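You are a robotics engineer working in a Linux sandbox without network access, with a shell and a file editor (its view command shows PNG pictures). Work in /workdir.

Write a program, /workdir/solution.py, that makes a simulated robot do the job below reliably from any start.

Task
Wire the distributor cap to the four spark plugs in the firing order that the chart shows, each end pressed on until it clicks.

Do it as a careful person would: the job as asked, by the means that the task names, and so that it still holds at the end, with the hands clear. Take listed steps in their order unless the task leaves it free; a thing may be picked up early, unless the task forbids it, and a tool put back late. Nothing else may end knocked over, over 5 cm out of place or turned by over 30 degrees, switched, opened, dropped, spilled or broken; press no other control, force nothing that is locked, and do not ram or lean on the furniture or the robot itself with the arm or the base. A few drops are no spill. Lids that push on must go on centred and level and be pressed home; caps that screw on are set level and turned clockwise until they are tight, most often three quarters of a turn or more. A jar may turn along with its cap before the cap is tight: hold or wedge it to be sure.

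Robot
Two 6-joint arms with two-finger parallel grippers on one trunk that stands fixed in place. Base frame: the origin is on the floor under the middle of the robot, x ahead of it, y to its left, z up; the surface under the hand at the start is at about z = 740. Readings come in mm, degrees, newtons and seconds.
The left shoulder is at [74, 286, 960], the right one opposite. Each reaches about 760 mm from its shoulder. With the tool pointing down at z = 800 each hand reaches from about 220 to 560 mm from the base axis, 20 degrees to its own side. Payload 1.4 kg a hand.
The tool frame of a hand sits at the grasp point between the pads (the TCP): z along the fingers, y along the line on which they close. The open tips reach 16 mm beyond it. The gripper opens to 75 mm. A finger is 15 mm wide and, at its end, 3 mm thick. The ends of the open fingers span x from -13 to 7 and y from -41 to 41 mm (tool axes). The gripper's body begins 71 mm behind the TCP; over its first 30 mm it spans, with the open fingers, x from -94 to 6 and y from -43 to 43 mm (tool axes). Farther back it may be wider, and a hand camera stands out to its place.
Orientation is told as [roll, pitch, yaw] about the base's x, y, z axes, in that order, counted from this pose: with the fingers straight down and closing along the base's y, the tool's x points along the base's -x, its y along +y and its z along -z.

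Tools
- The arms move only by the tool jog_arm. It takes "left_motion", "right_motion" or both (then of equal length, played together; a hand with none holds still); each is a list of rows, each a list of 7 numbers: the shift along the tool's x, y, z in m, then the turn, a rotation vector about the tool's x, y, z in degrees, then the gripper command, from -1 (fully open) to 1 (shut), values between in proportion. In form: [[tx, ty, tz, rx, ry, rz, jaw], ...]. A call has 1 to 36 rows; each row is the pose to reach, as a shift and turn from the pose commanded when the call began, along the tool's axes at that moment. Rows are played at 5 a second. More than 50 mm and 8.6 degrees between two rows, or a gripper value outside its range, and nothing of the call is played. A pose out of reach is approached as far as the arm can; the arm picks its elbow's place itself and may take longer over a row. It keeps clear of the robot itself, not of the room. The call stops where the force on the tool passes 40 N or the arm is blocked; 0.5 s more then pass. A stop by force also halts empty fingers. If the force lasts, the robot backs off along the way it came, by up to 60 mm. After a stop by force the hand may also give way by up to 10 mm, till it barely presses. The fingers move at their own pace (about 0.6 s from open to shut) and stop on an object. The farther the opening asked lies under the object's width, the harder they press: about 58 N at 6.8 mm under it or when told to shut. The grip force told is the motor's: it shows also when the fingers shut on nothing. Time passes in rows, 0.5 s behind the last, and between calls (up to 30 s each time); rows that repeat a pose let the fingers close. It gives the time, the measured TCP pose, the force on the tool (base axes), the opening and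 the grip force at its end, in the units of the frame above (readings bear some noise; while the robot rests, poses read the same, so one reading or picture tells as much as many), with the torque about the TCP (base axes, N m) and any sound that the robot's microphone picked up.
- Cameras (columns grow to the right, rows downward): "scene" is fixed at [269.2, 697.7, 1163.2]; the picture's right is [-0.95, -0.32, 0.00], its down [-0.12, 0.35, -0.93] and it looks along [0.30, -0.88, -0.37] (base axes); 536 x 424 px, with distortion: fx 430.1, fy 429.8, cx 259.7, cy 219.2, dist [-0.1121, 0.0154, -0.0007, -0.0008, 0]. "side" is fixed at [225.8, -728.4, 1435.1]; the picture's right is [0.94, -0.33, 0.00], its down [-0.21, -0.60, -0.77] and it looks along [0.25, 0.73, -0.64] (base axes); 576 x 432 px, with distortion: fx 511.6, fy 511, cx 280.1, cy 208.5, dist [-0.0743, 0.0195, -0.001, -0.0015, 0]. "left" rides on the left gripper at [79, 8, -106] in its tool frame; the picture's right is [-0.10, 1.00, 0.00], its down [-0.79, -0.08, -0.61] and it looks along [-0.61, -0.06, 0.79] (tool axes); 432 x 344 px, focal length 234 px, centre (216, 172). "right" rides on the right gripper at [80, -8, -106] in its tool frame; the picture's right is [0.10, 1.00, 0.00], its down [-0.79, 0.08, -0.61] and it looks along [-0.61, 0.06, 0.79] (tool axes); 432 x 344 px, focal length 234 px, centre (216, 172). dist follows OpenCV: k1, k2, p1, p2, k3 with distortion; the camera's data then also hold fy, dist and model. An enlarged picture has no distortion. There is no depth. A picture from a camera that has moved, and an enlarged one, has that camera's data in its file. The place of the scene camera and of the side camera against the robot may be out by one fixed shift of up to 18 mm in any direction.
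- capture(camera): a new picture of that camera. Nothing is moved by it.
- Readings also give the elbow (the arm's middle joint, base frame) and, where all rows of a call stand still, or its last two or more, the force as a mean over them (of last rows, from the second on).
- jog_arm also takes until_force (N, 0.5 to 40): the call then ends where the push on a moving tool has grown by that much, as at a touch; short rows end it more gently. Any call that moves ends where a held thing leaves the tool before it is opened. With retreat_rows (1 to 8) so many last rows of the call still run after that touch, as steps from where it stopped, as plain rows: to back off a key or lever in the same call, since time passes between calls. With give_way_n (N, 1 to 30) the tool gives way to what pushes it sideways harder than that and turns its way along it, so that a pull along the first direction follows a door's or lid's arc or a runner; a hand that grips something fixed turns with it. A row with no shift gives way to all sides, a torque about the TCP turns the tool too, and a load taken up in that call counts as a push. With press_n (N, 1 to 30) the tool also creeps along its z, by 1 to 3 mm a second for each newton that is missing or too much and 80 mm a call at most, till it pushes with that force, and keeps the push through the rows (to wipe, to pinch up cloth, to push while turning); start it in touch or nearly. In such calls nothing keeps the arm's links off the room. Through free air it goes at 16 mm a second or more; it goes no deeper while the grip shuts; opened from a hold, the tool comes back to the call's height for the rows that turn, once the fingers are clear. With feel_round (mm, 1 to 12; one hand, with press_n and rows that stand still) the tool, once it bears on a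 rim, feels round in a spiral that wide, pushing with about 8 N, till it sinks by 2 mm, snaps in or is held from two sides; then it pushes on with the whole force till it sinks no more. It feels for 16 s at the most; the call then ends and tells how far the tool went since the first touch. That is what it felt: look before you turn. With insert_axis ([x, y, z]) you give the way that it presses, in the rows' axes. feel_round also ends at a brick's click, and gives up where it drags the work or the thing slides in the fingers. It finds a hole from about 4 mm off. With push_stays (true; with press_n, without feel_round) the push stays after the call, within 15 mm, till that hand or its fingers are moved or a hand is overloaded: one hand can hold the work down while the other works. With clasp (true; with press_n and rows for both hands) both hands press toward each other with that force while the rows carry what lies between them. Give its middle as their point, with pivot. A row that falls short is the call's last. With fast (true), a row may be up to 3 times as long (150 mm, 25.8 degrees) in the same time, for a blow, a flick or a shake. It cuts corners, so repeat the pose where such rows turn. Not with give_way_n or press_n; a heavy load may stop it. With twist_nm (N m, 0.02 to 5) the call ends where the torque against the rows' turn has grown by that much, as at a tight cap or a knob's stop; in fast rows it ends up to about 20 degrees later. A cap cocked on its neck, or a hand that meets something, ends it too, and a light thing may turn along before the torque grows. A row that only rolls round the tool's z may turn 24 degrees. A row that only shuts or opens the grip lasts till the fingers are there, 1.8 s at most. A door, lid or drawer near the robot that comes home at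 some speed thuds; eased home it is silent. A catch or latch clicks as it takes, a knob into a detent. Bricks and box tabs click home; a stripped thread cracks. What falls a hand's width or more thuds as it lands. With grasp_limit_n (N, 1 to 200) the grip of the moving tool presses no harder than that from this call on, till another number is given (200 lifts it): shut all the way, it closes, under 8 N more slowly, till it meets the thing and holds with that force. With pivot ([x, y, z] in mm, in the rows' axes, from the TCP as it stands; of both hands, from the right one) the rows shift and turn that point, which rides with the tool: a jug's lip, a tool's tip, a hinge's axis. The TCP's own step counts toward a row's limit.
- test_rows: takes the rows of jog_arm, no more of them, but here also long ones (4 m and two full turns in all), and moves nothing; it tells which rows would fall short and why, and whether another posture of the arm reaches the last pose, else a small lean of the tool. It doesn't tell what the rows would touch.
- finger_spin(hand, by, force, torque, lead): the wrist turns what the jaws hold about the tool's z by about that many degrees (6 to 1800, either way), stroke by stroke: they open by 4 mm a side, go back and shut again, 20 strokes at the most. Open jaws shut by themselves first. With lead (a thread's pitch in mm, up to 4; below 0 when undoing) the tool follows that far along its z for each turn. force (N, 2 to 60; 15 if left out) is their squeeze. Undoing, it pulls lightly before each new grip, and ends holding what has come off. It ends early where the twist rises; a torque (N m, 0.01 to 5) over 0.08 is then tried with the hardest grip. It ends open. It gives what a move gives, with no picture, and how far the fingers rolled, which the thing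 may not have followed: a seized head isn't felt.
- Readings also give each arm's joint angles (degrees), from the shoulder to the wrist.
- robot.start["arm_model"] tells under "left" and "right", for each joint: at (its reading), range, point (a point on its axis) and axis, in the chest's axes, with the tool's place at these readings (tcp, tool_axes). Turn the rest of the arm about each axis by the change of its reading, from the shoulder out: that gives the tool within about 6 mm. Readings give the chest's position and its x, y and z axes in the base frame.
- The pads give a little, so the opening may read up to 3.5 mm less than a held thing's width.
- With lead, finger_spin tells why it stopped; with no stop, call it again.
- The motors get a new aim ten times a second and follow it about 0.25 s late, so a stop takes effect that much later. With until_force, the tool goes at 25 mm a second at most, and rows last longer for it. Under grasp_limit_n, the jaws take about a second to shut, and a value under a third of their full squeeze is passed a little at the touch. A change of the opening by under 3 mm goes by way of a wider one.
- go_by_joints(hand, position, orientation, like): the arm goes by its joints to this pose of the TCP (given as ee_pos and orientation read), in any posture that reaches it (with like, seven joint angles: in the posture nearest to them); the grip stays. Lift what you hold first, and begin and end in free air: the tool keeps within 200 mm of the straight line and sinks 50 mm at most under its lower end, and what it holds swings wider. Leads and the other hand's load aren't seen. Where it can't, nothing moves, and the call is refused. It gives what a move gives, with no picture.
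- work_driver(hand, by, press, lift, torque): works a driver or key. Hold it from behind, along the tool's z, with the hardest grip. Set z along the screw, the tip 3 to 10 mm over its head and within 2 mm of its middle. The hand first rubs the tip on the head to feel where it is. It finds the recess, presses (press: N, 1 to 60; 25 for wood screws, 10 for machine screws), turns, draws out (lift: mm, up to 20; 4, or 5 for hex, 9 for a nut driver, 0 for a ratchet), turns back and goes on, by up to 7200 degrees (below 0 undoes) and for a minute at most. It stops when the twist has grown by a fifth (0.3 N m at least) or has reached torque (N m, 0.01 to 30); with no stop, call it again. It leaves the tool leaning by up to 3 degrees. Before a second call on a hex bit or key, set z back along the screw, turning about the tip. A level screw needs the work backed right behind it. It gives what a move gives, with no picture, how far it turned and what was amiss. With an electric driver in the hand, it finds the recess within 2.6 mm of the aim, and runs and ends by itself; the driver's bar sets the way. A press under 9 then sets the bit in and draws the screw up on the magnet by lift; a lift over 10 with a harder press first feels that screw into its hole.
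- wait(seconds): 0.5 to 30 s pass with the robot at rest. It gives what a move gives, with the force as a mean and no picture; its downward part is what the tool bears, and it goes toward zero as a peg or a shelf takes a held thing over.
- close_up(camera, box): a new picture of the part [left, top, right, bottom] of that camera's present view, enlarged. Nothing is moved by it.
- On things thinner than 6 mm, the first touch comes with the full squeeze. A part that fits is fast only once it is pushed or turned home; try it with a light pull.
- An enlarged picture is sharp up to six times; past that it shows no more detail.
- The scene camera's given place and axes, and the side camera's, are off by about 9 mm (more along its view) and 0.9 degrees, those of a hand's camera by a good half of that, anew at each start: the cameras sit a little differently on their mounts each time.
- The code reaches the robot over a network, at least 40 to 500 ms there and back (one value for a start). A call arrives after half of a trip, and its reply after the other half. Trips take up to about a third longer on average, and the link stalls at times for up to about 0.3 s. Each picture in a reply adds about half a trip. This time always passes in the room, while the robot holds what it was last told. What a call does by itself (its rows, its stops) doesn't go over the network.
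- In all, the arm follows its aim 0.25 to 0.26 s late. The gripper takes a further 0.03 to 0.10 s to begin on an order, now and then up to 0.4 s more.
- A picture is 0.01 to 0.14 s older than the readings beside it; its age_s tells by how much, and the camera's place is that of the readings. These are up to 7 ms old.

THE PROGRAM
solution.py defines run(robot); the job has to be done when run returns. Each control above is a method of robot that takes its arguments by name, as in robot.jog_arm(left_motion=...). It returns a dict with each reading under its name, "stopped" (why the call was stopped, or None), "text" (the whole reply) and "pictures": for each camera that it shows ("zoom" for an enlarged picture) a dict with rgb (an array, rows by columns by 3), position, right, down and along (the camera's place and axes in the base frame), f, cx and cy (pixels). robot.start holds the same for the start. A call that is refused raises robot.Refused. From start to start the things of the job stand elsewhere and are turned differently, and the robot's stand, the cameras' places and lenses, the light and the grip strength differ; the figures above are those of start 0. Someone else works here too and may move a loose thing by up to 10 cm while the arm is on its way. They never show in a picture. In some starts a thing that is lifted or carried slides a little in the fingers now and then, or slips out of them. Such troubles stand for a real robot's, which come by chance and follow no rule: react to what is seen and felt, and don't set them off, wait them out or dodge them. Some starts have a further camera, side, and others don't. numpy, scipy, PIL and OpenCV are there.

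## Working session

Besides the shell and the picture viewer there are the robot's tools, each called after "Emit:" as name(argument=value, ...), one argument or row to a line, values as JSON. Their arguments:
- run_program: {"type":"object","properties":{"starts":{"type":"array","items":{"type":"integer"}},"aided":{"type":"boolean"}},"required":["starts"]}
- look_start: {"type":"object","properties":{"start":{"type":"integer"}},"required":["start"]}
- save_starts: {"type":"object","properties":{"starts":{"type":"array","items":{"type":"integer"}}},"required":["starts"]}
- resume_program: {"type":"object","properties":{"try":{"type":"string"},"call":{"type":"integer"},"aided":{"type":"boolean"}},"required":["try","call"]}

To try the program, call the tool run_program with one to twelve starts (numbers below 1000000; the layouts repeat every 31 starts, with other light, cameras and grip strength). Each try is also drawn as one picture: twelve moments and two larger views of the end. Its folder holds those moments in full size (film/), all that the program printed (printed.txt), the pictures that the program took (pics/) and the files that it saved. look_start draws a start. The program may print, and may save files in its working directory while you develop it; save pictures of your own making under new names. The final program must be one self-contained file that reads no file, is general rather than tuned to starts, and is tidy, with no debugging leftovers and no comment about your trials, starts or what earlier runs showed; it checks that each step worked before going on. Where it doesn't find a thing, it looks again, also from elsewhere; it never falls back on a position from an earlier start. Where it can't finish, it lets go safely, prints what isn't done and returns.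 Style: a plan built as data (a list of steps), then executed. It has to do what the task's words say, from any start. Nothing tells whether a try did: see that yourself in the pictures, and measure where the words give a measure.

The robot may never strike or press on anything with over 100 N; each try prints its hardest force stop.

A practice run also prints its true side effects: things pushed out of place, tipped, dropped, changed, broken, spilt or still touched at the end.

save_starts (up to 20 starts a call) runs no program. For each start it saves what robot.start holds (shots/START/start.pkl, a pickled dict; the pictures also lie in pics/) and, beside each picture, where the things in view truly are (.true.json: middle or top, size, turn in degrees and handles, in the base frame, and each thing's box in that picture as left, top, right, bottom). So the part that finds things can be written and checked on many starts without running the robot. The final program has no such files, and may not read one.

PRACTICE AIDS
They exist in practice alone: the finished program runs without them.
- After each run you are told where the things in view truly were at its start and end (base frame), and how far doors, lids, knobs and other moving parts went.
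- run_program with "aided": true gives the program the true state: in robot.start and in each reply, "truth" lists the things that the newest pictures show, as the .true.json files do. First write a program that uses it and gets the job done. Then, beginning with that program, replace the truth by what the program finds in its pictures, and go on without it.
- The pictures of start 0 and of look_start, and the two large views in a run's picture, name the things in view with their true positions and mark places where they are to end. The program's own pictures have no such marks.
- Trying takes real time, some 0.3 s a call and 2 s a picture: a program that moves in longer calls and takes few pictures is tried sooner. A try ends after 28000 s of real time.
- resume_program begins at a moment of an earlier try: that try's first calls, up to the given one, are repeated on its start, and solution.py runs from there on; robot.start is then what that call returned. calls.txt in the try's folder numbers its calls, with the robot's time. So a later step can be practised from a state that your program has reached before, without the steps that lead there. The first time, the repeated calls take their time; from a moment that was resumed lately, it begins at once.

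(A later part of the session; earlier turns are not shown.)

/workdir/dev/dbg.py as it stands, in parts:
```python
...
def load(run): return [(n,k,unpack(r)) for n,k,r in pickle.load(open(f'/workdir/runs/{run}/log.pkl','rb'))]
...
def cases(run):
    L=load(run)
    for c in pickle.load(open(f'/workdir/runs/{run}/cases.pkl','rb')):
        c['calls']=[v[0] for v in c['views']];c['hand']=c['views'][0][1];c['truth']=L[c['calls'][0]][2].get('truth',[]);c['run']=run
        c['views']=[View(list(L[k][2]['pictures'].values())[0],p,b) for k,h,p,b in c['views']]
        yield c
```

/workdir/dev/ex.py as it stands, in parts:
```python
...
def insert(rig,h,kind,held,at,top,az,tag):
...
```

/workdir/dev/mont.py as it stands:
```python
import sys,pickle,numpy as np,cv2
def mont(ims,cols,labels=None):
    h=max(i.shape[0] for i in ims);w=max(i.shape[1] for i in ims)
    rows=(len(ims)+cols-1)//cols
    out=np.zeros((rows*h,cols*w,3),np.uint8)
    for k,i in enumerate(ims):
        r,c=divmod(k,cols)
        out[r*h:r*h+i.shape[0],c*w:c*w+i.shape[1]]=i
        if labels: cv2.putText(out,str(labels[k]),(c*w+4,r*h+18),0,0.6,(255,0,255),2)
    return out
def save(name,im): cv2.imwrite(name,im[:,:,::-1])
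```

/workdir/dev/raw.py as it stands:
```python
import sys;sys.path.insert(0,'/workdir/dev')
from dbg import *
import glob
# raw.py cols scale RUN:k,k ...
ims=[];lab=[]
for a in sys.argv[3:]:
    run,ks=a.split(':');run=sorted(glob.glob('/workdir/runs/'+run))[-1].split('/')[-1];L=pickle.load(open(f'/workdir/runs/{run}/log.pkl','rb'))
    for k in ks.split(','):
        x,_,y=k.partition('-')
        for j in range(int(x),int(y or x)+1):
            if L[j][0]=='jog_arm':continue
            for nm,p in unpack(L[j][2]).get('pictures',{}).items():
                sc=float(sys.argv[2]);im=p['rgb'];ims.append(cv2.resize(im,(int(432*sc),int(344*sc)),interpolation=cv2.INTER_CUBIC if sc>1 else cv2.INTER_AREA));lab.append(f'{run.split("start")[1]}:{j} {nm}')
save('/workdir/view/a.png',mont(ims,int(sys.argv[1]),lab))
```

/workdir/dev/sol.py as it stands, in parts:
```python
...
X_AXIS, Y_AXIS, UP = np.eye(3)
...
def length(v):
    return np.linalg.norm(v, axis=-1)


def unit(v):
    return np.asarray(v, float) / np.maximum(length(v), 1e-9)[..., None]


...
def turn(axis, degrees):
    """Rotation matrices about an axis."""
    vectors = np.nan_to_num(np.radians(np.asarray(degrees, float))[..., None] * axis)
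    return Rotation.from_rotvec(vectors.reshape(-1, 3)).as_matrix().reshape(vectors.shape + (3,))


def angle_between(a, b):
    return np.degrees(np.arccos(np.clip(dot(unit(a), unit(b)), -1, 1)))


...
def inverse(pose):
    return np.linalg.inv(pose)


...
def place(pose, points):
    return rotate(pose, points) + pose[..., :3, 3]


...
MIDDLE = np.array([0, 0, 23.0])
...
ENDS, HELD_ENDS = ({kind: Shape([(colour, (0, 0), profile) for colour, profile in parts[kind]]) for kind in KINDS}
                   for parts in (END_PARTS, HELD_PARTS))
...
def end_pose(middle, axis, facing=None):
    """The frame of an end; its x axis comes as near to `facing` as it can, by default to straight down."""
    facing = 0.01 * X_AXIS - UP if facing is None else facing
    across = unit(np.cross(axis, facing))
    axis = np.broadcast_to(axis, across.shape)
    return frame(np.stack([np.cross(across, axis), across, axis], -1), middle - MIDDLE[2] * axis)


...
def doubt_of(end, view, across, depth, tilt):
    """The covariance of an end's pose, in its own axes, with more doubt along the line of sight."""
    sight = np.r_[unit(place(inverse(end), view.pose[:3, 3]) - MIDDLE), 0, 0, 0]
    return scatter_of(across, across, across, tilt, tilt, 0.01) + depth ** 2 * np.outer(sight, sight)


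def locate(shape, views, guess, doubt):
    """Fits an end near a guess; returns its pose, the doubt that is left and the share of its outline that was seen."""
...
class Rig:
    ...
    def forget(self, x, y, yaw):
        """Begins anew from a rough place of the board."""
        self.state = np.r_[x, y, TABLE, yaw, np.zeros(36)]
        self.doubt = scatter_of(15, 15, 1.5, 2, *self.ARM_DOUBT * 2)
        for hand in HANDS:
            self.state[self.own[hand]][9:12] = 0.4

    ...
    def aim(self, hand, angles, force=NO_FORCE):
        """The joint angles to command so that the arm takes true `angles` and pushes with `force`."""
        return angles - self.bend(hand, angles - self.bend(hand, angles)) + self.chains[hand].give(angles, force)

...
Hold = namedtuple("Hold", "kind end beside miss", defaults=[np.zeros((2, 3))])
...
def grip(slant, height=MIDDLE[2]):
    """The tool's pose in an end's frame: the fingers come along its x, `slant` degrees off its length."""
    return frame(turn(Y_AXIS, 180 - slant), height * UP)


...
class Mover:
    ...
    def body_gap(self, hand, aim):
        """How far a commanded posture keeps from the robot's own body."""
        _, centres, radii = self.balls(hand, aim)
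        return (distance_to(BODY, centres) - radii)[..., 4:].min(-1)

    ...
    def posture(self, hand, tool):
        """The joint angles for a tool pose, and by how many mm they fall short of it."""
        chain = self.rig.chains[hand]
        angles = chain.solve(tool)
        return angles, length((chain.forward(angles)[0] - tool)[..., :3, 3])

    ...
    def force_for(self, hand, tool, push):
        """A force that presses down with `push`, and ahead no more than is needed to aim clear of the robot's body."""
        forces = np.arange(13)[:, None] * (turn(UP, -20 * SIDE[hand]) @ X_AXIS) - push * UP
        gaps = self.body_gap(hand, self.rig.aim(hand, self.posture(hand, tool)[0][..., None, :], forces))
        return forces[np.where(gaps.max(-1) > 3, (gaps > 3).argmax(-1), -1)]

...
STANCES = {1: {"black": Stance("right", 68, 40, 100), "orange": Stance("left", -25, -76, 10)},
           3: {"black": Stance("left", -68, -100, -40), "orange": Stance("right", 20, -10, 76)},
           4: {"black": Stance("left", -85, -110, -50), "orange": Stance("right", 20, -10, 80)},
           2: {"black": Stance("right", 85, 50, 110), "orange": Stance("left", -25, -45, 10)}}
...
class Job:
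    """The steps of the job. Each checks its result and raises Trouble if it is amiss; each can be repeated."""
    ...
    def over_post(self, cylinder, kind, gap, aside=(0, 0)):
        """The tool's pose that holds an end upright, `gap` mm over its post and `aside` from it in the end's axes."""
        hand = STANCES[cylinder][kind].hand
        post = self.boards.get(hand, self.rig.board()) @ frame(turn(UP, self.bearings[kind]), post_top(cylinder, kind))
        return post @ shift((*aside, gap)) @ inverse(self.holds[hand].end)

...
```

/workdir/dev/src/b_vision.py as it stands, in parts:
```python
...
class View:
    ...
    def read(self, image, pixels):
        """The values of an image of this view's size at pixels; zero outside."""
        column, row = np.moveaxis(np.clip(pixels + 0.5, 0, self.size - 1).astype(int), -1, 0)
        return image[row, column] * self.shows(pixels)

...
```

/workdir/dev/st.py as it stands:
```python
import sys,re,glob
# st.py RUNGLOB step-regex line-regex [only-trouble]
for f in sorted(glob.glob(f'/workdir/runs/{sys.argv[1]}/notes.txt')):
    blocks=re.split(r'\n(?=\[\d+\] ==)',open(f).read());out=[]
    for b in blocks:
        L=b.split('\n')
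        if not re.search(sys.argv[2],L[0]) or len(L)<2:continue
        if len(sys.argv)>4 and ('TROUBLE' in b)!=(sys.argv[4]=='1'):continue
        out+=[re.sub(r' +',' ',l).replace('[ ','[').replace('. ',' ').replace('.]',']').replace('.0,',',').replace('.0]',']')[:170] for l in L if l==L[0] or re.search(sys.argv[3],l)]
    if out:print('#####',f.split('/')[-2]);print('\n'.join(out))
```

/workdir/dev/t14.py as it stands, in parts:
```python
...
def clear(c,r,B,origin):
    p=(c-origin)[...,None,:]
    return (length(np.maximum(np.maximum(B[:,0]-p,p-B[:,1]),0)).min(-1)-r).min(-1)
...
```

```bash
cd /workdir && export OMP_NUM_THREADS=1; cat > dev/t23.py <<'E'
import sys,glob;sys.path.insert(0,'/workdir/dev')
from dbg import *
np.set_printoptions(precision=0)
d=pickle.load(open('/workdir/shots/11/start.pkl','rb'))
class R: start=d
job=Job(R);rig=job.rig;m=job.mover
for bx,by in ((448,-62),(500,-170)):
 rig.forget(bx,by,0)
 for cyl,bs in((2,np.arange(-70,11,10)),(3,np.arange(-10,81,10))):
  h=STANCES[cyl]['orange'].hand
  for sl in (52,62,72):
    m.holds.clear();m.holds[h]=Hold('orange',inverse(grip(sl,22)),X_AXIS);job.bearings['orange']=bs
    print(bx,by,cyl,sl,bs)
    for gap,push in ((60,0),(6,0),(-6,4),(-20,19)):
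        T=job.over_post(cyl,'orange',gap);a=m.posture(h,T)[0];aim=rig.aim(h,a,-push*UP);lo,hi=rig.chains[h].limits.T
        print('   ',gap,'joint',np.minimum(aim-lo,hi-aim).min(-1),'body',m.body_gap(h,aim),*(['side',length(m.force_for(h,T,push)[:,:2])] if push>10 else[]))
E
python3 dev/t23.py
```

```text
448 -62 2 52 [-70 -60 -50 -40 -30 -20 -10   0  10]
    60 joint [46. 44. 44. 45. 48. 52. 48. 42. 38.] body [98. 80. 65. 53. 46. 42. 40. 39. 39.]
    6 joint [41. 39. 39. 40. 43. 47. 48. 42. 38.] body [ 83.  62.  42.  25.  10.  -1.  -8. -11. -11.]
    -6 joint [39. 37. 37. 38. 41. 45. 49. 44. 40.] body [ 71.  50.  30.  14.   0. -10. -17. -21. -20.]
    -20 joint [35. 33. 33. 34. 37. 41. 47. 51. 48.] body [ 23.   3. -14. -21. -20. -20. -24. -24. -20.] side [ 0.  0.  5. 10. 12. 12. 12. 12. 12.]
448 -62 2 62 [-70 -60 -50 -40 -30 -20 -10   0  10]
    60 joint [36. 34. 34. 35. 38. 43. 40. 32. 27.] body [89. 70. 52. 38. 27. 21. 18. 17. 17.]
    6 joint [32. 30. 30. 31. 34. 39. 40. 32. 27.] body [ 84.  62.  43.  26.  11.   0.  -7. -10. -10.]
    -6 joint [31. 29. 29. 30. 33. 37. 41. 34. 30.] body [ 67.  49.  30.  14.   1.  -9. -16. -19. -19.]
    -20 joint [27. 25. 25. 26. 29. 34. 40. 43. 40.] body [ 24.  10.  -4. -13. -14. -15. -15. -17. -18.] side [ 0.  0.  3.  6. 10. 12. 12. 12. 12.]
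448 -62 2 72 [-70 -60 -50 -40 -30 -20 -10   0  10]
    60 joint [28. 26. 25. 27. 30. 35. 32. 23. 17.] body [86. 66. 48. 31. 18.  8.  2. -0.  0.]
    6 joint [24. 21. 21. 23. 28. 32. 32. 23. 17.] body [78. 65. 46. 30. 16.  5. -2. -5. -4.]
    -6 joint [25. 22. 22. 24. 27. 32. 34. 25. 20.] body [61. 50. 36. 21. 10.  2. -3. -5. -6.]
    -20 joint [22. 20. 20. 21. 24. 29. 35. 34. 32.] body [ 21.   1. -14. -23. -24. -23. -22. -19. -16.] side [ 0.  1. 10. 12. 12. 12. 12. 12. 12.]
448 -62 3 52 [-10   0  10  20  30  40  50  60  70  80]
    60 joint [41. 36. 31. 28. 26. 25. 26. 28. 32. 37.] body [ 39.  39.  40.  42.  46.  54.  65.  80.  98. 118.]
    6 joint [37. 30. 25. 21. 19. 18. 19. 21. 25. 30.] body [-10. -11.  -8.  -0.  11.  25.  42.  62.  83. 103.]
    -6 joint [35. 28. 23. 19. 17. 16. 17. 19. 23. 28.] body [-21. -22. -19. -13.  -3.  11.  27.  47.  69.  86.]
    -20 joint [31. 24. 19. 15. 13. 12. 13. 15. 19. 24.] body [-32. -32. -32. -33. -33. -33. -29.  -9.  17.  42.] side [12. 12. 12. 12. 12. 11.  7.  3.  0.  0.]
448 -62 3 62 [-10   0  10  20  30  40  50  60  70  80]
    60 joint [31. 29. 23. 19. 16. 15. 16. 19. 23. 29.] body [ 17.  17.  18.  21.  28.  38.  52.  70.  90. 111.]
    6 joint [31. 23. 17. 13. 10.  9. 10. 13. 17. 23.] body [-10. -10.  -7.   1.  12.  26.  43.  63.  84.  96.]
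    -6 joint [30. 22. 15. 11.  8.  8.  9. 11. 16. 22.] body [-20. -20. -18. -12.  -2.  11.  27.  47.  68.  80.]
    -20 joint [27. 19. 12.  8.  5.  4.  5.  8. 12. 19.] body [-31. -31. -30. -29. -29. -28. -17.  -2.  14.  40.] side [12. 12. 12. 12. 12. 12.  8.  3.  0.  0.]
448 -62 3 72 [-10   0  10  20  30  40  50  60  70  80]
    60 joint [21. 21. 14. 10.  7.  6.  7. 10. 14. 21.] body [  0.  -0.   3.   9.  19.  32.  48.  66.  87. 108.]
    6 joint [21. 17. 11.  6.  3.  2.  3.  6. 11. 17.] body [-4. -5. -1.  6. 16. 30. 47. 65. 78. 89.]
    -6 joint [24. 16. 10.  6.  3.  2.  3.  6. 10. 16.] body [-9. -9. -7. -2.  5. 17. 32. 50. 63. 76.]
    -20 joint [23. 14.  8.  4.  1.  1.  1.  4.  8. 14.] body [-10. -15. -19. -20. -18. -12.  -3.   4.  25.  44.] side [12. 12. 12. 12. 12. 10.  5.  0.  0.  0.]
500 -170 2 52 [-70 -60 -50 -40 -30 -20 -10   0  10]
    60 joint [69. 71. 71. 69. 64. 55. 48. 41. 24.] body [145. 125. 108.  92.  80.  72.  66.  64.  64.]
    6 joint [72. 71. 71. 73. 64. 55. 48. 42. 32.] body [135. 114.  94.  77.  62.  51.  44.  40.  41.]
    -6 joint [71. 69. 69. 71. 65. 57. 50. 44. 34.] body [123. 102.  83.  66.  52.  42.  34.  31.  32.]
    -20 joint [66. 65. 65. 66. 68. 61. 55. 51. 39.] body [79. 58. 42. 29. 20. 15. 13. 13. 16.] side [0. 0. 0. 0. 0. 0. 0. 0. 0.]
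500 -170 2 62 [-70 -60 -50 -40 -30 -20 -10   0  10]
    60 joint [65. 64. 64. 66. 59. 49. 40. 33. 28.] body [139. 119. 100.  84.  70.  60.  54.  51.  51.]
    6 joint [59. 57. 57. 59. 59. 49. 40. 33. 28.] body [133. 114.  95.  78.  63.  52.  45.  42.  42.]
    -6 joint [61. 59. 59. 61. 60. 50. 42. 35. 31.] body [116. 101.  82.  66.  53.  43.  36.  32.  33.]
    -20 joint [57. 55. 55. 57. 61. 55. 48. 43. 40.] body [75. 59. 43. 30. 20. 14. 11. 12. 17.] side [0. 0. 0. 0. 0. 0. 0. 0. 0.]
500 -170 2 72 [-70 -60 -50 -40 -30 -20 -10   0  10]
    60 joint [50. 48. 48. 50. 54. 44. 33. 24. 18.] body [138. 118.  99.  83.  69.  58.  52.  48.  49.]
    6 joint [39. 37. 37. 39. 44. 44. 33. 24. 18.] body [126. 109.  93.  81.  68.  57.  50.  47.  48.]
    -6 joint [41. 39. 39. 41. 46. 45. 35. 27. 21.] body [108.  88.  71.  57.  47.  40.  37.  36.  38.]
    -20 joint [51. 49. 49. 51. 55. 49. 41. 35. 32.] body [69. 48. 30. 15.  3. -5. -9. -9. -4.] side [0. 0. 0. 0. 0. 4. 6. 6. 4.]
500 -170 3 52 [-10   0  10  20  30  40  50  60  70  80]
    60 joint [30. 26. 24. 24. 25. 27. 31. 36. 41. 37.] body [ 65.  64.  67.  72.  81.  93. 108. 126. 145. 166.]
    6 joint [23. 19. 17. 17. 17. 20. 24. 29. 36. 37.] body [ 42.  41.  45.  52.  63.  77.  94. 114. 135. 149.]
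    -6 joint [21. 17. 15. 14. 15. 18. 22. 27. 34. 39.] body [ 27.  25.  27.  34.  45.  60.  78. 100. 123. 137.]
    -20 joint [17. 13. 11. 10. 11. 14. 18. 23. 30. 39.] body [-30. -34. -34. -33. -22.  -5.  17.  45.  78. 105.] side [8. 9. 9. 8. 5. 2. 0. 0. 0. 0.]
500 -170 3 62 [-10   0  10  20  30  40  50  60  70  80]
    60 joint [21. 17. 14. 14. 15. 18. 22. 28. 30. 26.] body [ 52.  52.  55.  61.  71.  84. 100. 119. 139. 161.]
    6 joint [15. 11.  8.  7.  9. 11. 16. 23. 30. 26.] body [ 43.  42.  46.  53.  64.  78.  95. 115. 133. 143.]
    -6 joint [13.  9.  7.  6.  7. 10. 14. 21. 30. 29.] body [ 28.  26.  28.  34.  45.  60.  78. 100. 120. 132.]
    -20 joint [10.  6.  3.  3.  4.  7. 11. 18. 27. 38.] body [ -6.  -9. -13. -11.  -5.  -2.  16.  43.  76. 106.] side [ 8. 10. 10.  9.  6.  2.  0.  0.  0.  0.]
500 -170 3 72 [-10   0  10  20  30  40  50  60  70  80]
    60 joint [12.  8.  5.  5.  6.  9. 14. 21. 20. 16.] body [ 49.  49.  52.  59.  70.  83.  99. 118. 138. 159.]
    6 joint [ 8.  4.  1.  1.  2.  5. 10. 17. 20. 16.] body [ 48.  48.  51.  58.  69.  81.  93. 109. 126. 137.]
    -6 joint [ 8.  3.  1.  0.  1.  4.  9. 16. 23. 19.] body [ 35.  33.  35.  41.  51.  63.  76.  93. 114. 129.]
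    -20 joint [ 6.  2. -0. -1.  0.  3.  7. 14. 23. 32.] body [  3.  -1.  -3.  -2.   3.  17.  36.  57.  82. 108.] side [0. 3. 3. 3. 0. 0. 0. 0. 0. 0.]
```

```bash
cd /workdir && export OMP_NUM_THREADS=1; for s in 2 5 7 8; do grep -h "held" runs/020_start$s/notes.txt | awk '{print $NF}' | uniq | tr '\n' ' '; echo; done; grep -c TROUBLE runs/020_*/notes.txt; grep -h "TROUBLE \(share\|pick\)" runs/020_*/notes.txt | cut -d' ' -f3,5- | sort | uniq -c;  python3 dev/st.py '020_start12' 'share' 'minimise|expect|found|locate look|shut|width|TROUBLE' 1 | head -90
```

```text
68 -26 68 -26 68 -26 -68 20 -68 20 -68 20 -84 20 -84 -86 20 -86 20 -86 20 -86 20 84 -25 84 -25 84 -25 
68 -26 68 -26 68 -26 -68 50 -68 50 -68 50 -68 50 -68 50 -68 50 -68 50 -68 50 -68 50 -84 42 -84 42 -84 42 82 -33 82 -33 80 -35 76 -35 76 -35 76 -35 
75.0 one 68 -70 68 -70 68 -70 -68 68 -68 68 -68 68 -86 68 -86 68 -86 68 84 -45 84 -45 84 -45 
68 -26 68 -26 68 -26 -68 28 -68 28 -68 28 -62 20 -62 20 -62 20 78 -25 78 -25 78 -25 
runs/020_start0/notes.txt:9
runs/020_start1/notes.txt:1
runs/020_start11/notes.txt:9
runs/020_start12/notes.txt:10
runs/020_start15/notes.txt:10
runs/020_start2/notes.txt:2
runs/020_start24/notes.txt:9
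runs/020_start3/notes.txt:9
runs/020_start5/notes.txt:9
runs/020_start7/notes.txt:1
runs/020_start8/notes.txt:0
runs/020_start9/notes.txt:9
      2 pick_up stopped in row 1 (left hand): the held thing left the tool; the commanded pose is now the measured one
      1 pick_up stopped in row 11 (left hand): the held thing left the tool; the commanded pose is now the measured one
      7 share the hanging orange end was not seen
     10 share the orange end is not seen well from close by
##### 020_start12
[91] == share (3,) t 110.3
[91] minimise [-194 65 285 52 41 -25 74] cost 465.07 -> 0.06 0.6s
[91] minimise [2 -3 -1 2 -2 0 -1 -0 -0 -1 1 0] cost 1.64 -> 0.01 1.1s
[93] expect [377.8 70.3 934.7] [0.24, 0.35, 0.9] true [('b', [379, 5, 972], 49), ('o', [357, -1, 1025], 54)]
[95] found [384.1 3.4 973.3] [0.41, 0.61, 0.68]
[95] minimise [-225 61 295 58 36 -50 73] cost 8.7 -> 1.5 0.4s
[97] expect [358.1 -0.3 971.3] [0.48, 0.57, 0.66] true [('b', [356, 5, 976], 51), ('o', [329, -4, 1036], 60)]
[99] found [362.5 7.1 976.2] [0.42, 0.67, 0.62]
[99] minimise [-233 59 300 61 26 -67 72] cost 1.75 -> 0.64 0.4s
[102] locate look_closely 0.9 step [0.8 0.3 -1 1.3 -0.6 -0 ] at [362.1 7 974.9] axis [0.44, 0.65, 0.63]
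[105] locate look_closely 0.89 step [-0.4 0.6 -1 1.1 -0.3 -0 ] at [361.1 6.5 974.6] axis [0.45, 0.63, 0.63]
[108] locate look_closely 0.9 step [0.3 1 -1.1 -0.1 0.1 -0 ] at [359.9 6.5 973.7] axis [0.45, 0.63, 0.63]
[108] shut left black middle in tool [3.2 0.7 -0.6]
[109] width 15.5 slant 72
[111] minimise [-195 274 280 52 -21 29 67] cost 0.23 -> 0.09 0.5s
[111] minimise [-11 -5 23 1 -0 -2 3 5 -5 -2 -0 -3] cost 13.22 -> 0.24 1.0s
[113] expect [404.8 149.4 922.3] [0.36, -0.25, 0.9] true [('b', [356, 208, 1020], 51)]
[115] found [397.2 164.6 876.5] [0.38, 0.26, 0.89]
[115] minimise [-197 277 280 54 -30 50 67] cost 5.32 -> 0.21 0.5s
[118] locate look_closely 0.96 step [1.4 4.8 6.1 2.9 -1 0 ] at [397.9 170.8 881.3] axis [0.4, 0.21, 0.89]
[121] locate look_closely 0.06 step [-2.8 -0.1 2.7 -0.4 -0.2 0 ] at [396.8 170.1 885 ] axis [0.39, 0.21, 0.89]
[121] locate look_closely 0.83 step [-0.1 -6.3 6.7 -8.5 -0.9 -0 ] at [384.2 194.2 866.8] axis [0.21, 0.03, 0.98]
[124] locate look_closely 0.05 step [2.1 1.1 -2.3 0.2 0.1 0 ] at [385.5 195.5 864.1] axis [0.21, 0.03, 0.98]
[124] TROUBLE share (3,) the orange end is not seen well from close by
[126] == share (3,) t 157.2
[126] minimise [-196 297 264 65 -21 27 67] cost 2.09 -> 0.09 0.5s
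[128] expect [411.7 168.3 885 ] [0.41, -0.26, 0.87] true [('b', [359, 227, 1006], 63)]
[130] found [393.3 196.2 850.1] [0.46, 0.2, 0.86]
[130] minimise [-197 297 264 65 -26 50 67] cost 4.97 -> 0.16 0.4s
[133] locate look_closely 0.93 step [-0 -1.7 1.5 0.3 -1.9 -0 ] at [394.7 194.9 851.4] axis [0.44, 0.18, 0.88]
[136] locate look_closely 0.05 step [-1.5 -1.7 2.6 -0.1 -0.1 0 ] at [395.3 193.3 854.4] axis [0.44, 0.18, 0.88]
[136] locate look_closely 0.5 step [-12 7.8 -16.3 -1.2 -6.6 0 ] at [373.9 208.7 840.9] axis [0, -0.39, 0.92]
[139] locate look_closely 0.0 step [0 0 0 0 0 0] at [373.9 208.7 840.9] axis [0, -0.39, 0.92]
[139] TROUBLE share (3,) the orange end is not seen well from close by
[141] == share (3,) t 176.0
[141] minimise [-194 273 281 40 -33 43 68] cost 0.78 -> 0.13 0.6s
[143] expect [391.2 145.4 944.2] [0.27, -0.29, 0.92] true [('b', [359, 209, 1020], 40)]
[145] found [392.4 162.8 892.9] [0.37, 0.12, 0.92]
[145] minimise [-196 274 283 40 -39 53 67] cost 0.65 -> 0.13 0.5s
[148] locate look_closely 0.84 step [2.6 3.8 -0.9 -1.6 -1.9 0 ] at [393.2 167 891.1] axis [0.33, 0.14, 0.93]
[151] locate look_closely 0.0 step [0 0 0 0 0 0] at [393.2 167 891.1] axis [0.33, 0.14, 0.93]
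[151] locate look_closely 0.62 step [-10.9 6 -8.6 -0.2 -7.5 0 ] at [378.7 194 883.1] axis [0.01, -0.4, 0.92]
[154] locate look_closely 0.0 step [0 0 0 0 0 0] at [378.7 194 883.1] axis [0.01, -0.4, 0.92]
[154] TROUBLE share (3,) the orange end is not seen well from close by
[156] == share (3,) t 194.3
[156] minimise [-194 258 279 52 -17 17 67] cost 0.09 -> 0.07 0.6s
[158] expect [410.9 136 925.3] [0.38, -0.22, 0.9] true [('b', [359, 191, 1022], 51)]
[160] found [399.1 157.7 884.3] [0.38, 0.21, 0.9]
[160] minimise [-200 261 281 54 -32 46 67] cost 8.67 -> 0.45 0.4s
[162] expect [384.6 152.9 879.8] [0.43, 0.11, 0.89] true [('b', [353, 194, 1022], 53)]
[164] found [383.6 152.6 878.3] [0.42, 0.12, 0.9]
[164] minimise [-202 263 281 55 -38 48 67] cost 0.22 -> 0.13 0.5s
[167] locate look_closely 0.84 step [1.6 2.1 -0.8 -1.3 -1.8 0 ] at [384.2 155 876.9] axis [0.39, 0.13, 0.91]
[170] locate look_closely 0.02 step [0.1 0 -0.1 -0.1 -0.1 -0 ] at [384.2 155 876.8] axis [0.39, 0.13, 0.91]
[170] TROUBLE share (3,) the orange end is not seen well from close by
[172] == share (3,) t 213.3
[172] minimise [-195 274 280 52 -21 29 67] cost 0.23 -> 0.09 0.6s
[174] expect [404.2 147.3 920.5] [0.36, -0.25, 0.9] true [('b', [356, 205, 1020], 52)]
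[176] found [395.7 169.7 879.3] [0.4, 0.18, 0.9]
[176] minimise [-198 278 281 54 -30 51 67] cost 4.95 -> 0.24 0.5s
[179] locate look_closely 0.95 step [-0.1 -2.7 -0.3 -0 -0.9 0 ] at [396.5 167.2 879.1] axis [0.39, 0.17, 0.91]
[182] locate look_closely 0.06 step [-7.4 5.6 -0.5 -0.5 -0.3 -0 ] at [387.9 169.6 881.7] axis [0.38, 0.18, 0.91]
[182] locate look_closely 0.37 step [-2.2 11.3 -0.6 -2.7 0.9 0 ] at [393.5 205.4 858.3] axis [0.18, -0.07, 0.98]
[182] TROUBLE share (3,) the orange end is not seen well from close by
[184] == share (3,) t 227.7
[184] minimise [-196 297 264 65 -21 27 67] cost 2.09 -> 0.09 0.6s
[186] expect [412.2 171.5 886.4] [0.41, -0.26, 0.87] true [('b', [358, 229, 1007], 62)]
[188] found [393.2 199.2 853.1] [0.44, 0.19, 0.88]
[188] minimise [-197 297 262 65 -26 51 67] cost 4.36 -> 0.16 0.5s
[191] locate look_closely 0.95 step [0.5 -1.9 -0.8 0.2 -0.8 0 ] at [394 197.4 852.2] axis [0.43, 0.18, 0.88]
[194] locate look_closely 0.2 step [-11.6 7.9 -1.7 0.4 0.3 -0 ] at [380.8 200.6 856.1] axis [0.44, 0.18, 0.88]
[194] locate look_closely 0.45 step [-7 5.6 -11.2 3 -4.8 0 ] at [376.2 201.1 845.2] axis [-0.07, -0.42, 0.91]
[197] locate look_closely 0.08 step [7.9 4.3 -0.7 0.3 -0.4 0 ] at [379.5 193.7 841.2] axis [-0.07, -0.41, 0.91]
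[197] TROUBLE share (3,) the orange end is not seen well from close by
[199] == share (3,) t 247.2
[199] minimise [-194 273 281 40 -33 43 68] cost 0.78 -> 0.13 0.6s
[201] expect [390.7 145.7 945.2] [0.27, -0.29, 0.92] true [('b', [359, 210, 1020], 39)]
[203] found [392.3 162.8 895.7] [0.37, 0.13, 0.92]
[203] minimise [-196 274 283 40 -39 53 68] cost 0.72 -> 0.13 0.5s
[206] locate look_closely 0.88 step [2.4 4.1 -2.2 -1.4 -2.1 0 ] at [392.3 167.2 892.7] axis [0.33, 0.14, 0.94]
[209] locate look_closely 0.02 step [-1 0.1 1 -0.2 -0.1 0 ] at [391.7 167 894 ] axis [0.32, 0.14, 0.94]
[209] TROUBLE share (3,) the orange end is not seen well from close by
[211] == share (3,) t 260.9
[211] minimise [-194 258 279 52 -17 17 67] cost 0.09 -> 0.07 0.6s
[213] expect [410.8 135 925.9] [0.38, -0.22, 0.9] true [('b', [359, 191, 1022], 50)]
[215] found [398.8 156.1 885 ] [0.38, 0.21, 0.9]
[215] minimise [-199 261 282 54 -31 46 67] cost 8.19 -> 0.45 0.5s
[217] expect [385.4 152.1 879.8] [0.43, 0.11, 0.9] true [('b', [353, 194, 1023], 53)]
[219] found [381.8 154 876.9] [0.42, 0.12, 0.9]
```

```bash
cd /workdir && export OMP_NUM_THREADS=1; python3 dev/raw.py 4 1 020_start12:114,115,117,120,123,129,130,132,135,138,94,95; python3 dev/st.py '020_start[25]' 'share' 'minimise|expect|found|locate look|shut|width|TROUBLE' 1 | head -70
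```

```text
(no output)
```

View /workdir/view/a.png

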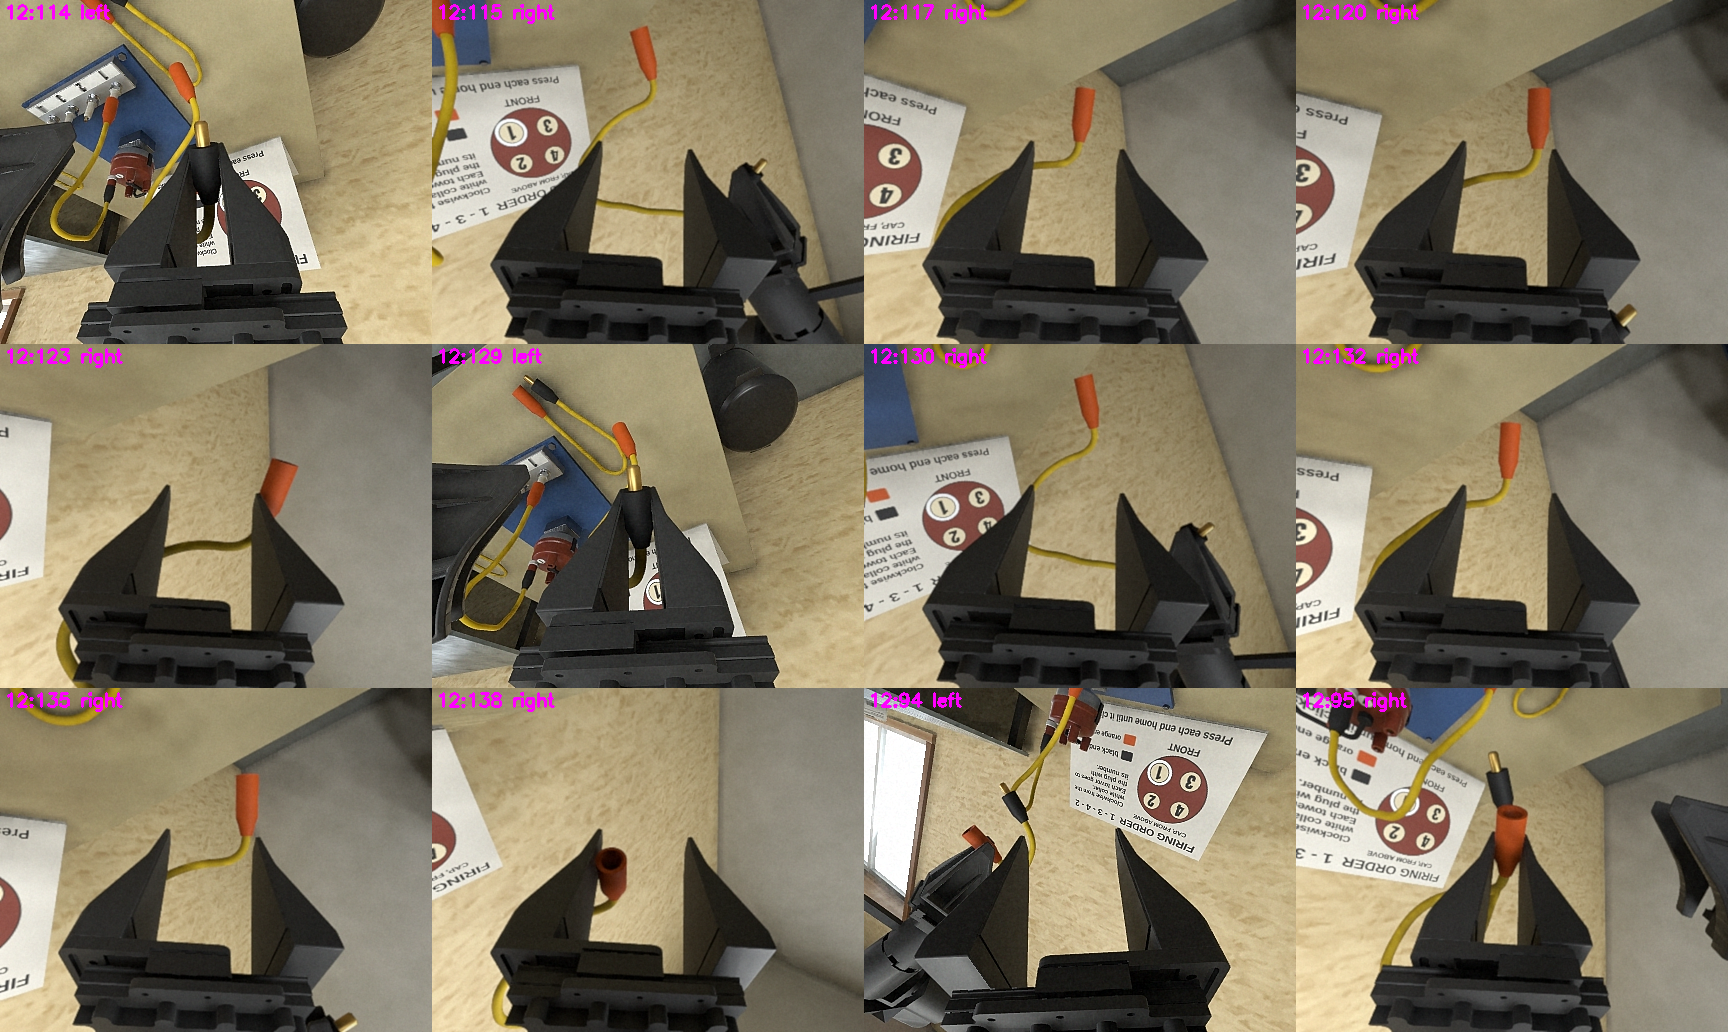

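```bash
cd /workdir && export OMP_NUM_THREADS=1; cat > dev/t24.py <<'E'
import sys,glob,pickle,numpy as np,collections
for d in sorted(glob.glob('/workdir/runs/020_*')):
    L=pickle.load(open(d+'/log.pkl','rb'));seen=collections.defaultdict(set)
    for j,(n,k,r) in enumerate(L):
        for t in r.get('truth',[]):
            if 'end' not in t['name'] and 'lead' not in t['name']:seen[t['name']].add(tuple(np.round(np.array(t.get('centre',t.get('top',[0,0,0])))/5).astype(int)*5))
    print(d[-7:],{k:len(v) for k,v in seen.items()})
E
python3 dev/t24.py; grep -h "no longer\|no room" runs/0*/notes.txt | head; cat runs/020_start0/printed.txt | head -40; ls runs/020_start0/film
```

```text
_start0 {'firing order chart': 1}
_start1 {'firing order chart': 1}
start11 {'firing order chart': 1}
start12 {'firing order chart': 1}
start15 {'firing order chart': 1}
_start2 {'firing order chart': 1}
start24 {'firing order chart': 1}
_start3 {'firing order chart': 1}
_start5 {'firing order chart': 1}
_start7 {'firing order chart': 1}
_start8 {'firing order chart': 1}
_start9 {'firing order chart': 1}
enter 2 orange: the board was not recognised from close by
press 2 orange: the orange end did not click
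line_up 2 orange: the orange end is not seen in the left hand
line_up 2 orange: the orange end is not seen in the left hand
line_up 2 orange: the orange end is not seen in the left hand
line_up 2 orange: the orange end is not seen in the left hand
line_up 2 orange: the orange end is not seen in the left hand
line_up 2 orange: the orange end is not seen in the left hand
line_up 2 orange: the orange end is not seen in the left hand
Not wired: cylinder 2
00_0s.png
01_12s.png
02_35s.png
03_58s.png
04_78s.png
05_104s.png
06_125s.png
07_159s.png
08_190s.png
09_223s.png
10_284s.png
11_331s.png
```

```bash
cd /workdir && cat dev/t20.py dev/t21.py; cat dev/build.py
```

```text
import sys,glob,re;sys.path.insert(0,'/workdir/dev')
from dbg import *
def refit(shape,views,E,doubt,reaches):
    moved=stepping(E,E@shift(MIDDLE));step,left,su=fit(shape,moved,views,doubt,reaches);return Found(moved(step),left,su)
def F0(c,g): return locate(HELD_ENDS[c['kind']],c['views'],g,scatter_of(4,.8,3,1,4,.01))
def F1(c,g): return locate(HELD_ENDS[c['kind']],c['views'],g,scatter_of(4,.8,3,3,8,.01))
def F2(c,g): return refit(HELD_ENDS[c['kind']],c['views'],F1(c,g).end,scatter_of(4,.8,3,3,8,.01),(4,3,3,2,2))
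def F3(c,g): return locate(HELD_ENDS[c['kind']],c['views'],F1(c,g).end,scatter_of(3,.8,2,3,8,.01))
R=[]
for run in [r.split('/')[-1] for r in sorted(glob.glob('/workdir/runs/020_*'))]:
    last={}
    for c in cases(run):
        if c['who']!='line_up':continue
        m=place(c['found'],MIDDLE);z=place(inverse(c['board']),c['found'][:3,3])[2]-POST_TOP[c['kind']]
        T=[t for t in c['truth'] if t['name'].startswith(c['kind'])]
        t=min(T,key=lambda t:length(np.array(t['centre'])-m)) if T else None
        if t is None or length(np.array(t['centre'])-m)>14 or z<2:continue
        r=[]
        for F in (F0,F1,F2,F3):
            f=F(c,c['guess']);r+=[angle_between(f.end[:3,2],UP)-t['tilt'],f.support,angle_between(f.end[:3,2],c['guess'][:3,2])]
        R.append([c['kind']=='black',t['tilt'],*r])
        if t['tilt']>6 and c['calls'][0]<230:print(run,c['calls'],c['kind'],t['tilt'],np.array(r))
R=np.array(R)
for k in (1,0):
    S=R[(R[:,0]==k)&(R[:,1]<4)];print(k,len(S),'mean',S[:,2:].mean(0).round(2).tolist(),'p95',np.percentile(S[:,2:],95,0))
import sys,glob,re;sys.path.insert(0,'/workdir/dev')
from dbg import *
C=[]
for run in [r.split('/')[-1] for r in sorted(glob.glob('/workdir/runs/020_*'))]:
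    for c in cases(run):
        if c['who']=='look_closely' and c['support']>=0.5 and (c['support']<0.8 or len(C)%3==0 or np.random.default_rng(c['calls'][0]).random()<.25):C.append(c)
print(len(C))
def wide(c,g):
    return locate(ENDS[c['kind']],c['views'],g,doubt_of(g,c['views'][0],4,8,3))
def zoom2(c,g,a=6):
    sh=ENDS[c['kind']];v=c['views'][1];f=locate(sh,[v],g,doubt_of(g,v,a,10,8))
    return locate(sh,[v],f.end,doubt_of(f.end,v,2,6,8))
def test(F,name):
    rng=np.random.default_rng(1);R=[];t=time.time()
    for c in C:
        E=c['found'];m=place(E,MIDDLE);g=end_pose(m+5*rng.standard_normal(3),turn(unit(rng.standard_normal(3)),8)@E[:3,2])
        f=F(c,g);R.append([c['kind']=='black',length(place(f.end,MIDDLE)-m),angle_between(f.end[:3,2],E[:3,2]),f.support])
        if R[-1][1]>4 and len(sys.argv)>1:print(c['run'],c['calls'],c['kind'],round(c['support'],2),np.round(R[-1],2).tolist())
    R=np.array(R)
    for k in (1,0):
        S=R[R[:,0]==k];print(name,k,len(S),'pos',np.percentile(S[:,1],[50,90,97]),'ang',np.percentile(S[:,2],[50,90,97]),'sup',np.percentile(S[:,3],[3,10,50]).round(2).tolist(),round((time.time()-t)/len(C),2))
if len(sys.argv)==1:test(wide,'wide')
test(zoom2,'zoom2')
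import glob
s='\n\n'.join(open(f).read().rstrip('\n')+'\n' for f in sorted(glob.glob('/workdir/dev/src/*.py')))
open('/workdir/dev/sol.py','w').write(s)
```

```bash
cd /workdir && export OMP_NUM_THREADS=1; python3 - <<'E'
import re,glob,numpy as np
for kind in('black','orange'):
    A=[];B=[];En=[]
    for f in glob.glob('runs/020_*/notes.txt'):
        T=open(f).read()
        A+=[list(map(float,m.split())) for m in re.findall(r'SEATED '+kind+r' \[(.*?)\]',T)]
        for m in re.finditer(r"== press \(\d, '"+kind+r"'\).*\n.*tip \[(.*?)\]\n(.*\n){1,3}.*heard snap",T):En.append(list(map(float,m[1].split())))
    for n,A in(('seated',A),('entered',En)):
        A=np.array(A);print(kind,n,len(A),'z',np.percentile(A[:,2],[0,5,50,95,100]).round(1),'lat',np.percentile(np.hypot(A[:,0],A[:,1]),[50,90,97,100]).round(1))
E
cat > dev/t21.py <<'E'
import sys,glob,re;sys.path.insert(0,'/workdir/dev')
from dbg import *
C=[]
for run in [r.split('/')[-1] for r in sorted(glob.glob('/workdir/runs/020_*'))]:
    for c in cases(run):
        if c['who']=='look_closely' and c['support']>=0.5 and (c['support']<0.8 or np.random.default_rng(c['calls'][0]).random()<.35):C.append(c)
print(len(C))
def zoom2(c,g,a=6):
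    sh=ENDS[c['kind']];v=c['views'][1];t=8 if c['kind']=='black' else 3;f=locate(sh,[v],g,doubt_of(g,v,a,10,t))
    return locate(sh,[v],f.end,doubt_of(f.end,v,2,6,t))
def mk(k,t):
  def same(c,g,a=6):
    sh=ENDS[c['kind']];v=c['views'][1];D=doubt_of(g,v,a,10,t[c['kind']=='black']);f=locate(sh,[v],g,D)
    return locate(sh,[v],f.end,D*k)
  return same
def test(F,name):
    rng=np.random.default_rng(1);R=[];t=time.time()
    for c in C:
        E=c['found'];m=place(E,MIDDLE);g=end_pose(m+5*rng.standard_normal(3),turn(unit(rng.standard_normal(3)),5)@E[:3,2])
        f=F(c,g);R.append([c['kind']=='black',length(place(f.end,MIDDLE)-m),angle_between(f.end[:3,2],E[:3,2]),f.support])
    R=np.array(R)
    for k in (1,0):
        S=R[R[:,0]==k];print(name,k,len(S),'pos',np.percentile(S[:,1],[50,90,97]),'ang',np.percentile(S[:,2],[50,90,97]),'sup',np.percentile(S[:,3],[3,10,50]).round(2).tolist(),round((time.time()-t)/len(C),2))
test(zoom2,'zoom2');test(mk(.25,(4,8)),'quarter');test(mk(.25,(6,6)),'quarter66')
E
python3 dev/t21.py
```

```text
black seated 39 z [-13.6 -13.  -12.3 -11.2 -11. ] lat [1.3 2.9 3.7 4.8]
black entered 39 z [-8.  -7.4 -4.8 -4.3 -4. ] lat [0.9 2.1 2.7 2.8]
orange seated 36 z [-26.  -21.  -19.6 -18.5 -18.4] lat [ 1.9  4.1  6.2 18.7]
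orange entered 35 z [-10.7 -10.2  -7.4  -5.4  -5.4] lat [1.2 2.1 3.1 3.7]
92
zoom2 1 36 pos [ 0.4  6.3 10. ] ang [ 0.3 14.4 17. ] sup [0.75, 0.8, 0.88] 0.15
zoom2 0 56 pos [0.2 1.  2.3] ang [0.7 3.4 4.9] sup [0.69, 0.76, 0.88] 0.15
quarter 1 36 pos [ 0.3  6.3 10. ] ang [ 0.4 14.3 17. ] sup [0.76, 0.79, 0.87] 0.17
quarter 0 56 pos [0.2 1.  2.4] ang [0.7 3.6 5.1] sup [0.68, 0.77, 0.9] 0.17
quarter66 1 36 pos [ 0.3  6.  10. ] ang [ 0.4 12.6 16.7] sup [0.73, 0.8, 0.88] 0.15
quarter66 0 56 pos [0.2 0.8 3.3] ang [0.7 3.8 6.5] sup [0.69, 0.77, 0.89] 0.15
```

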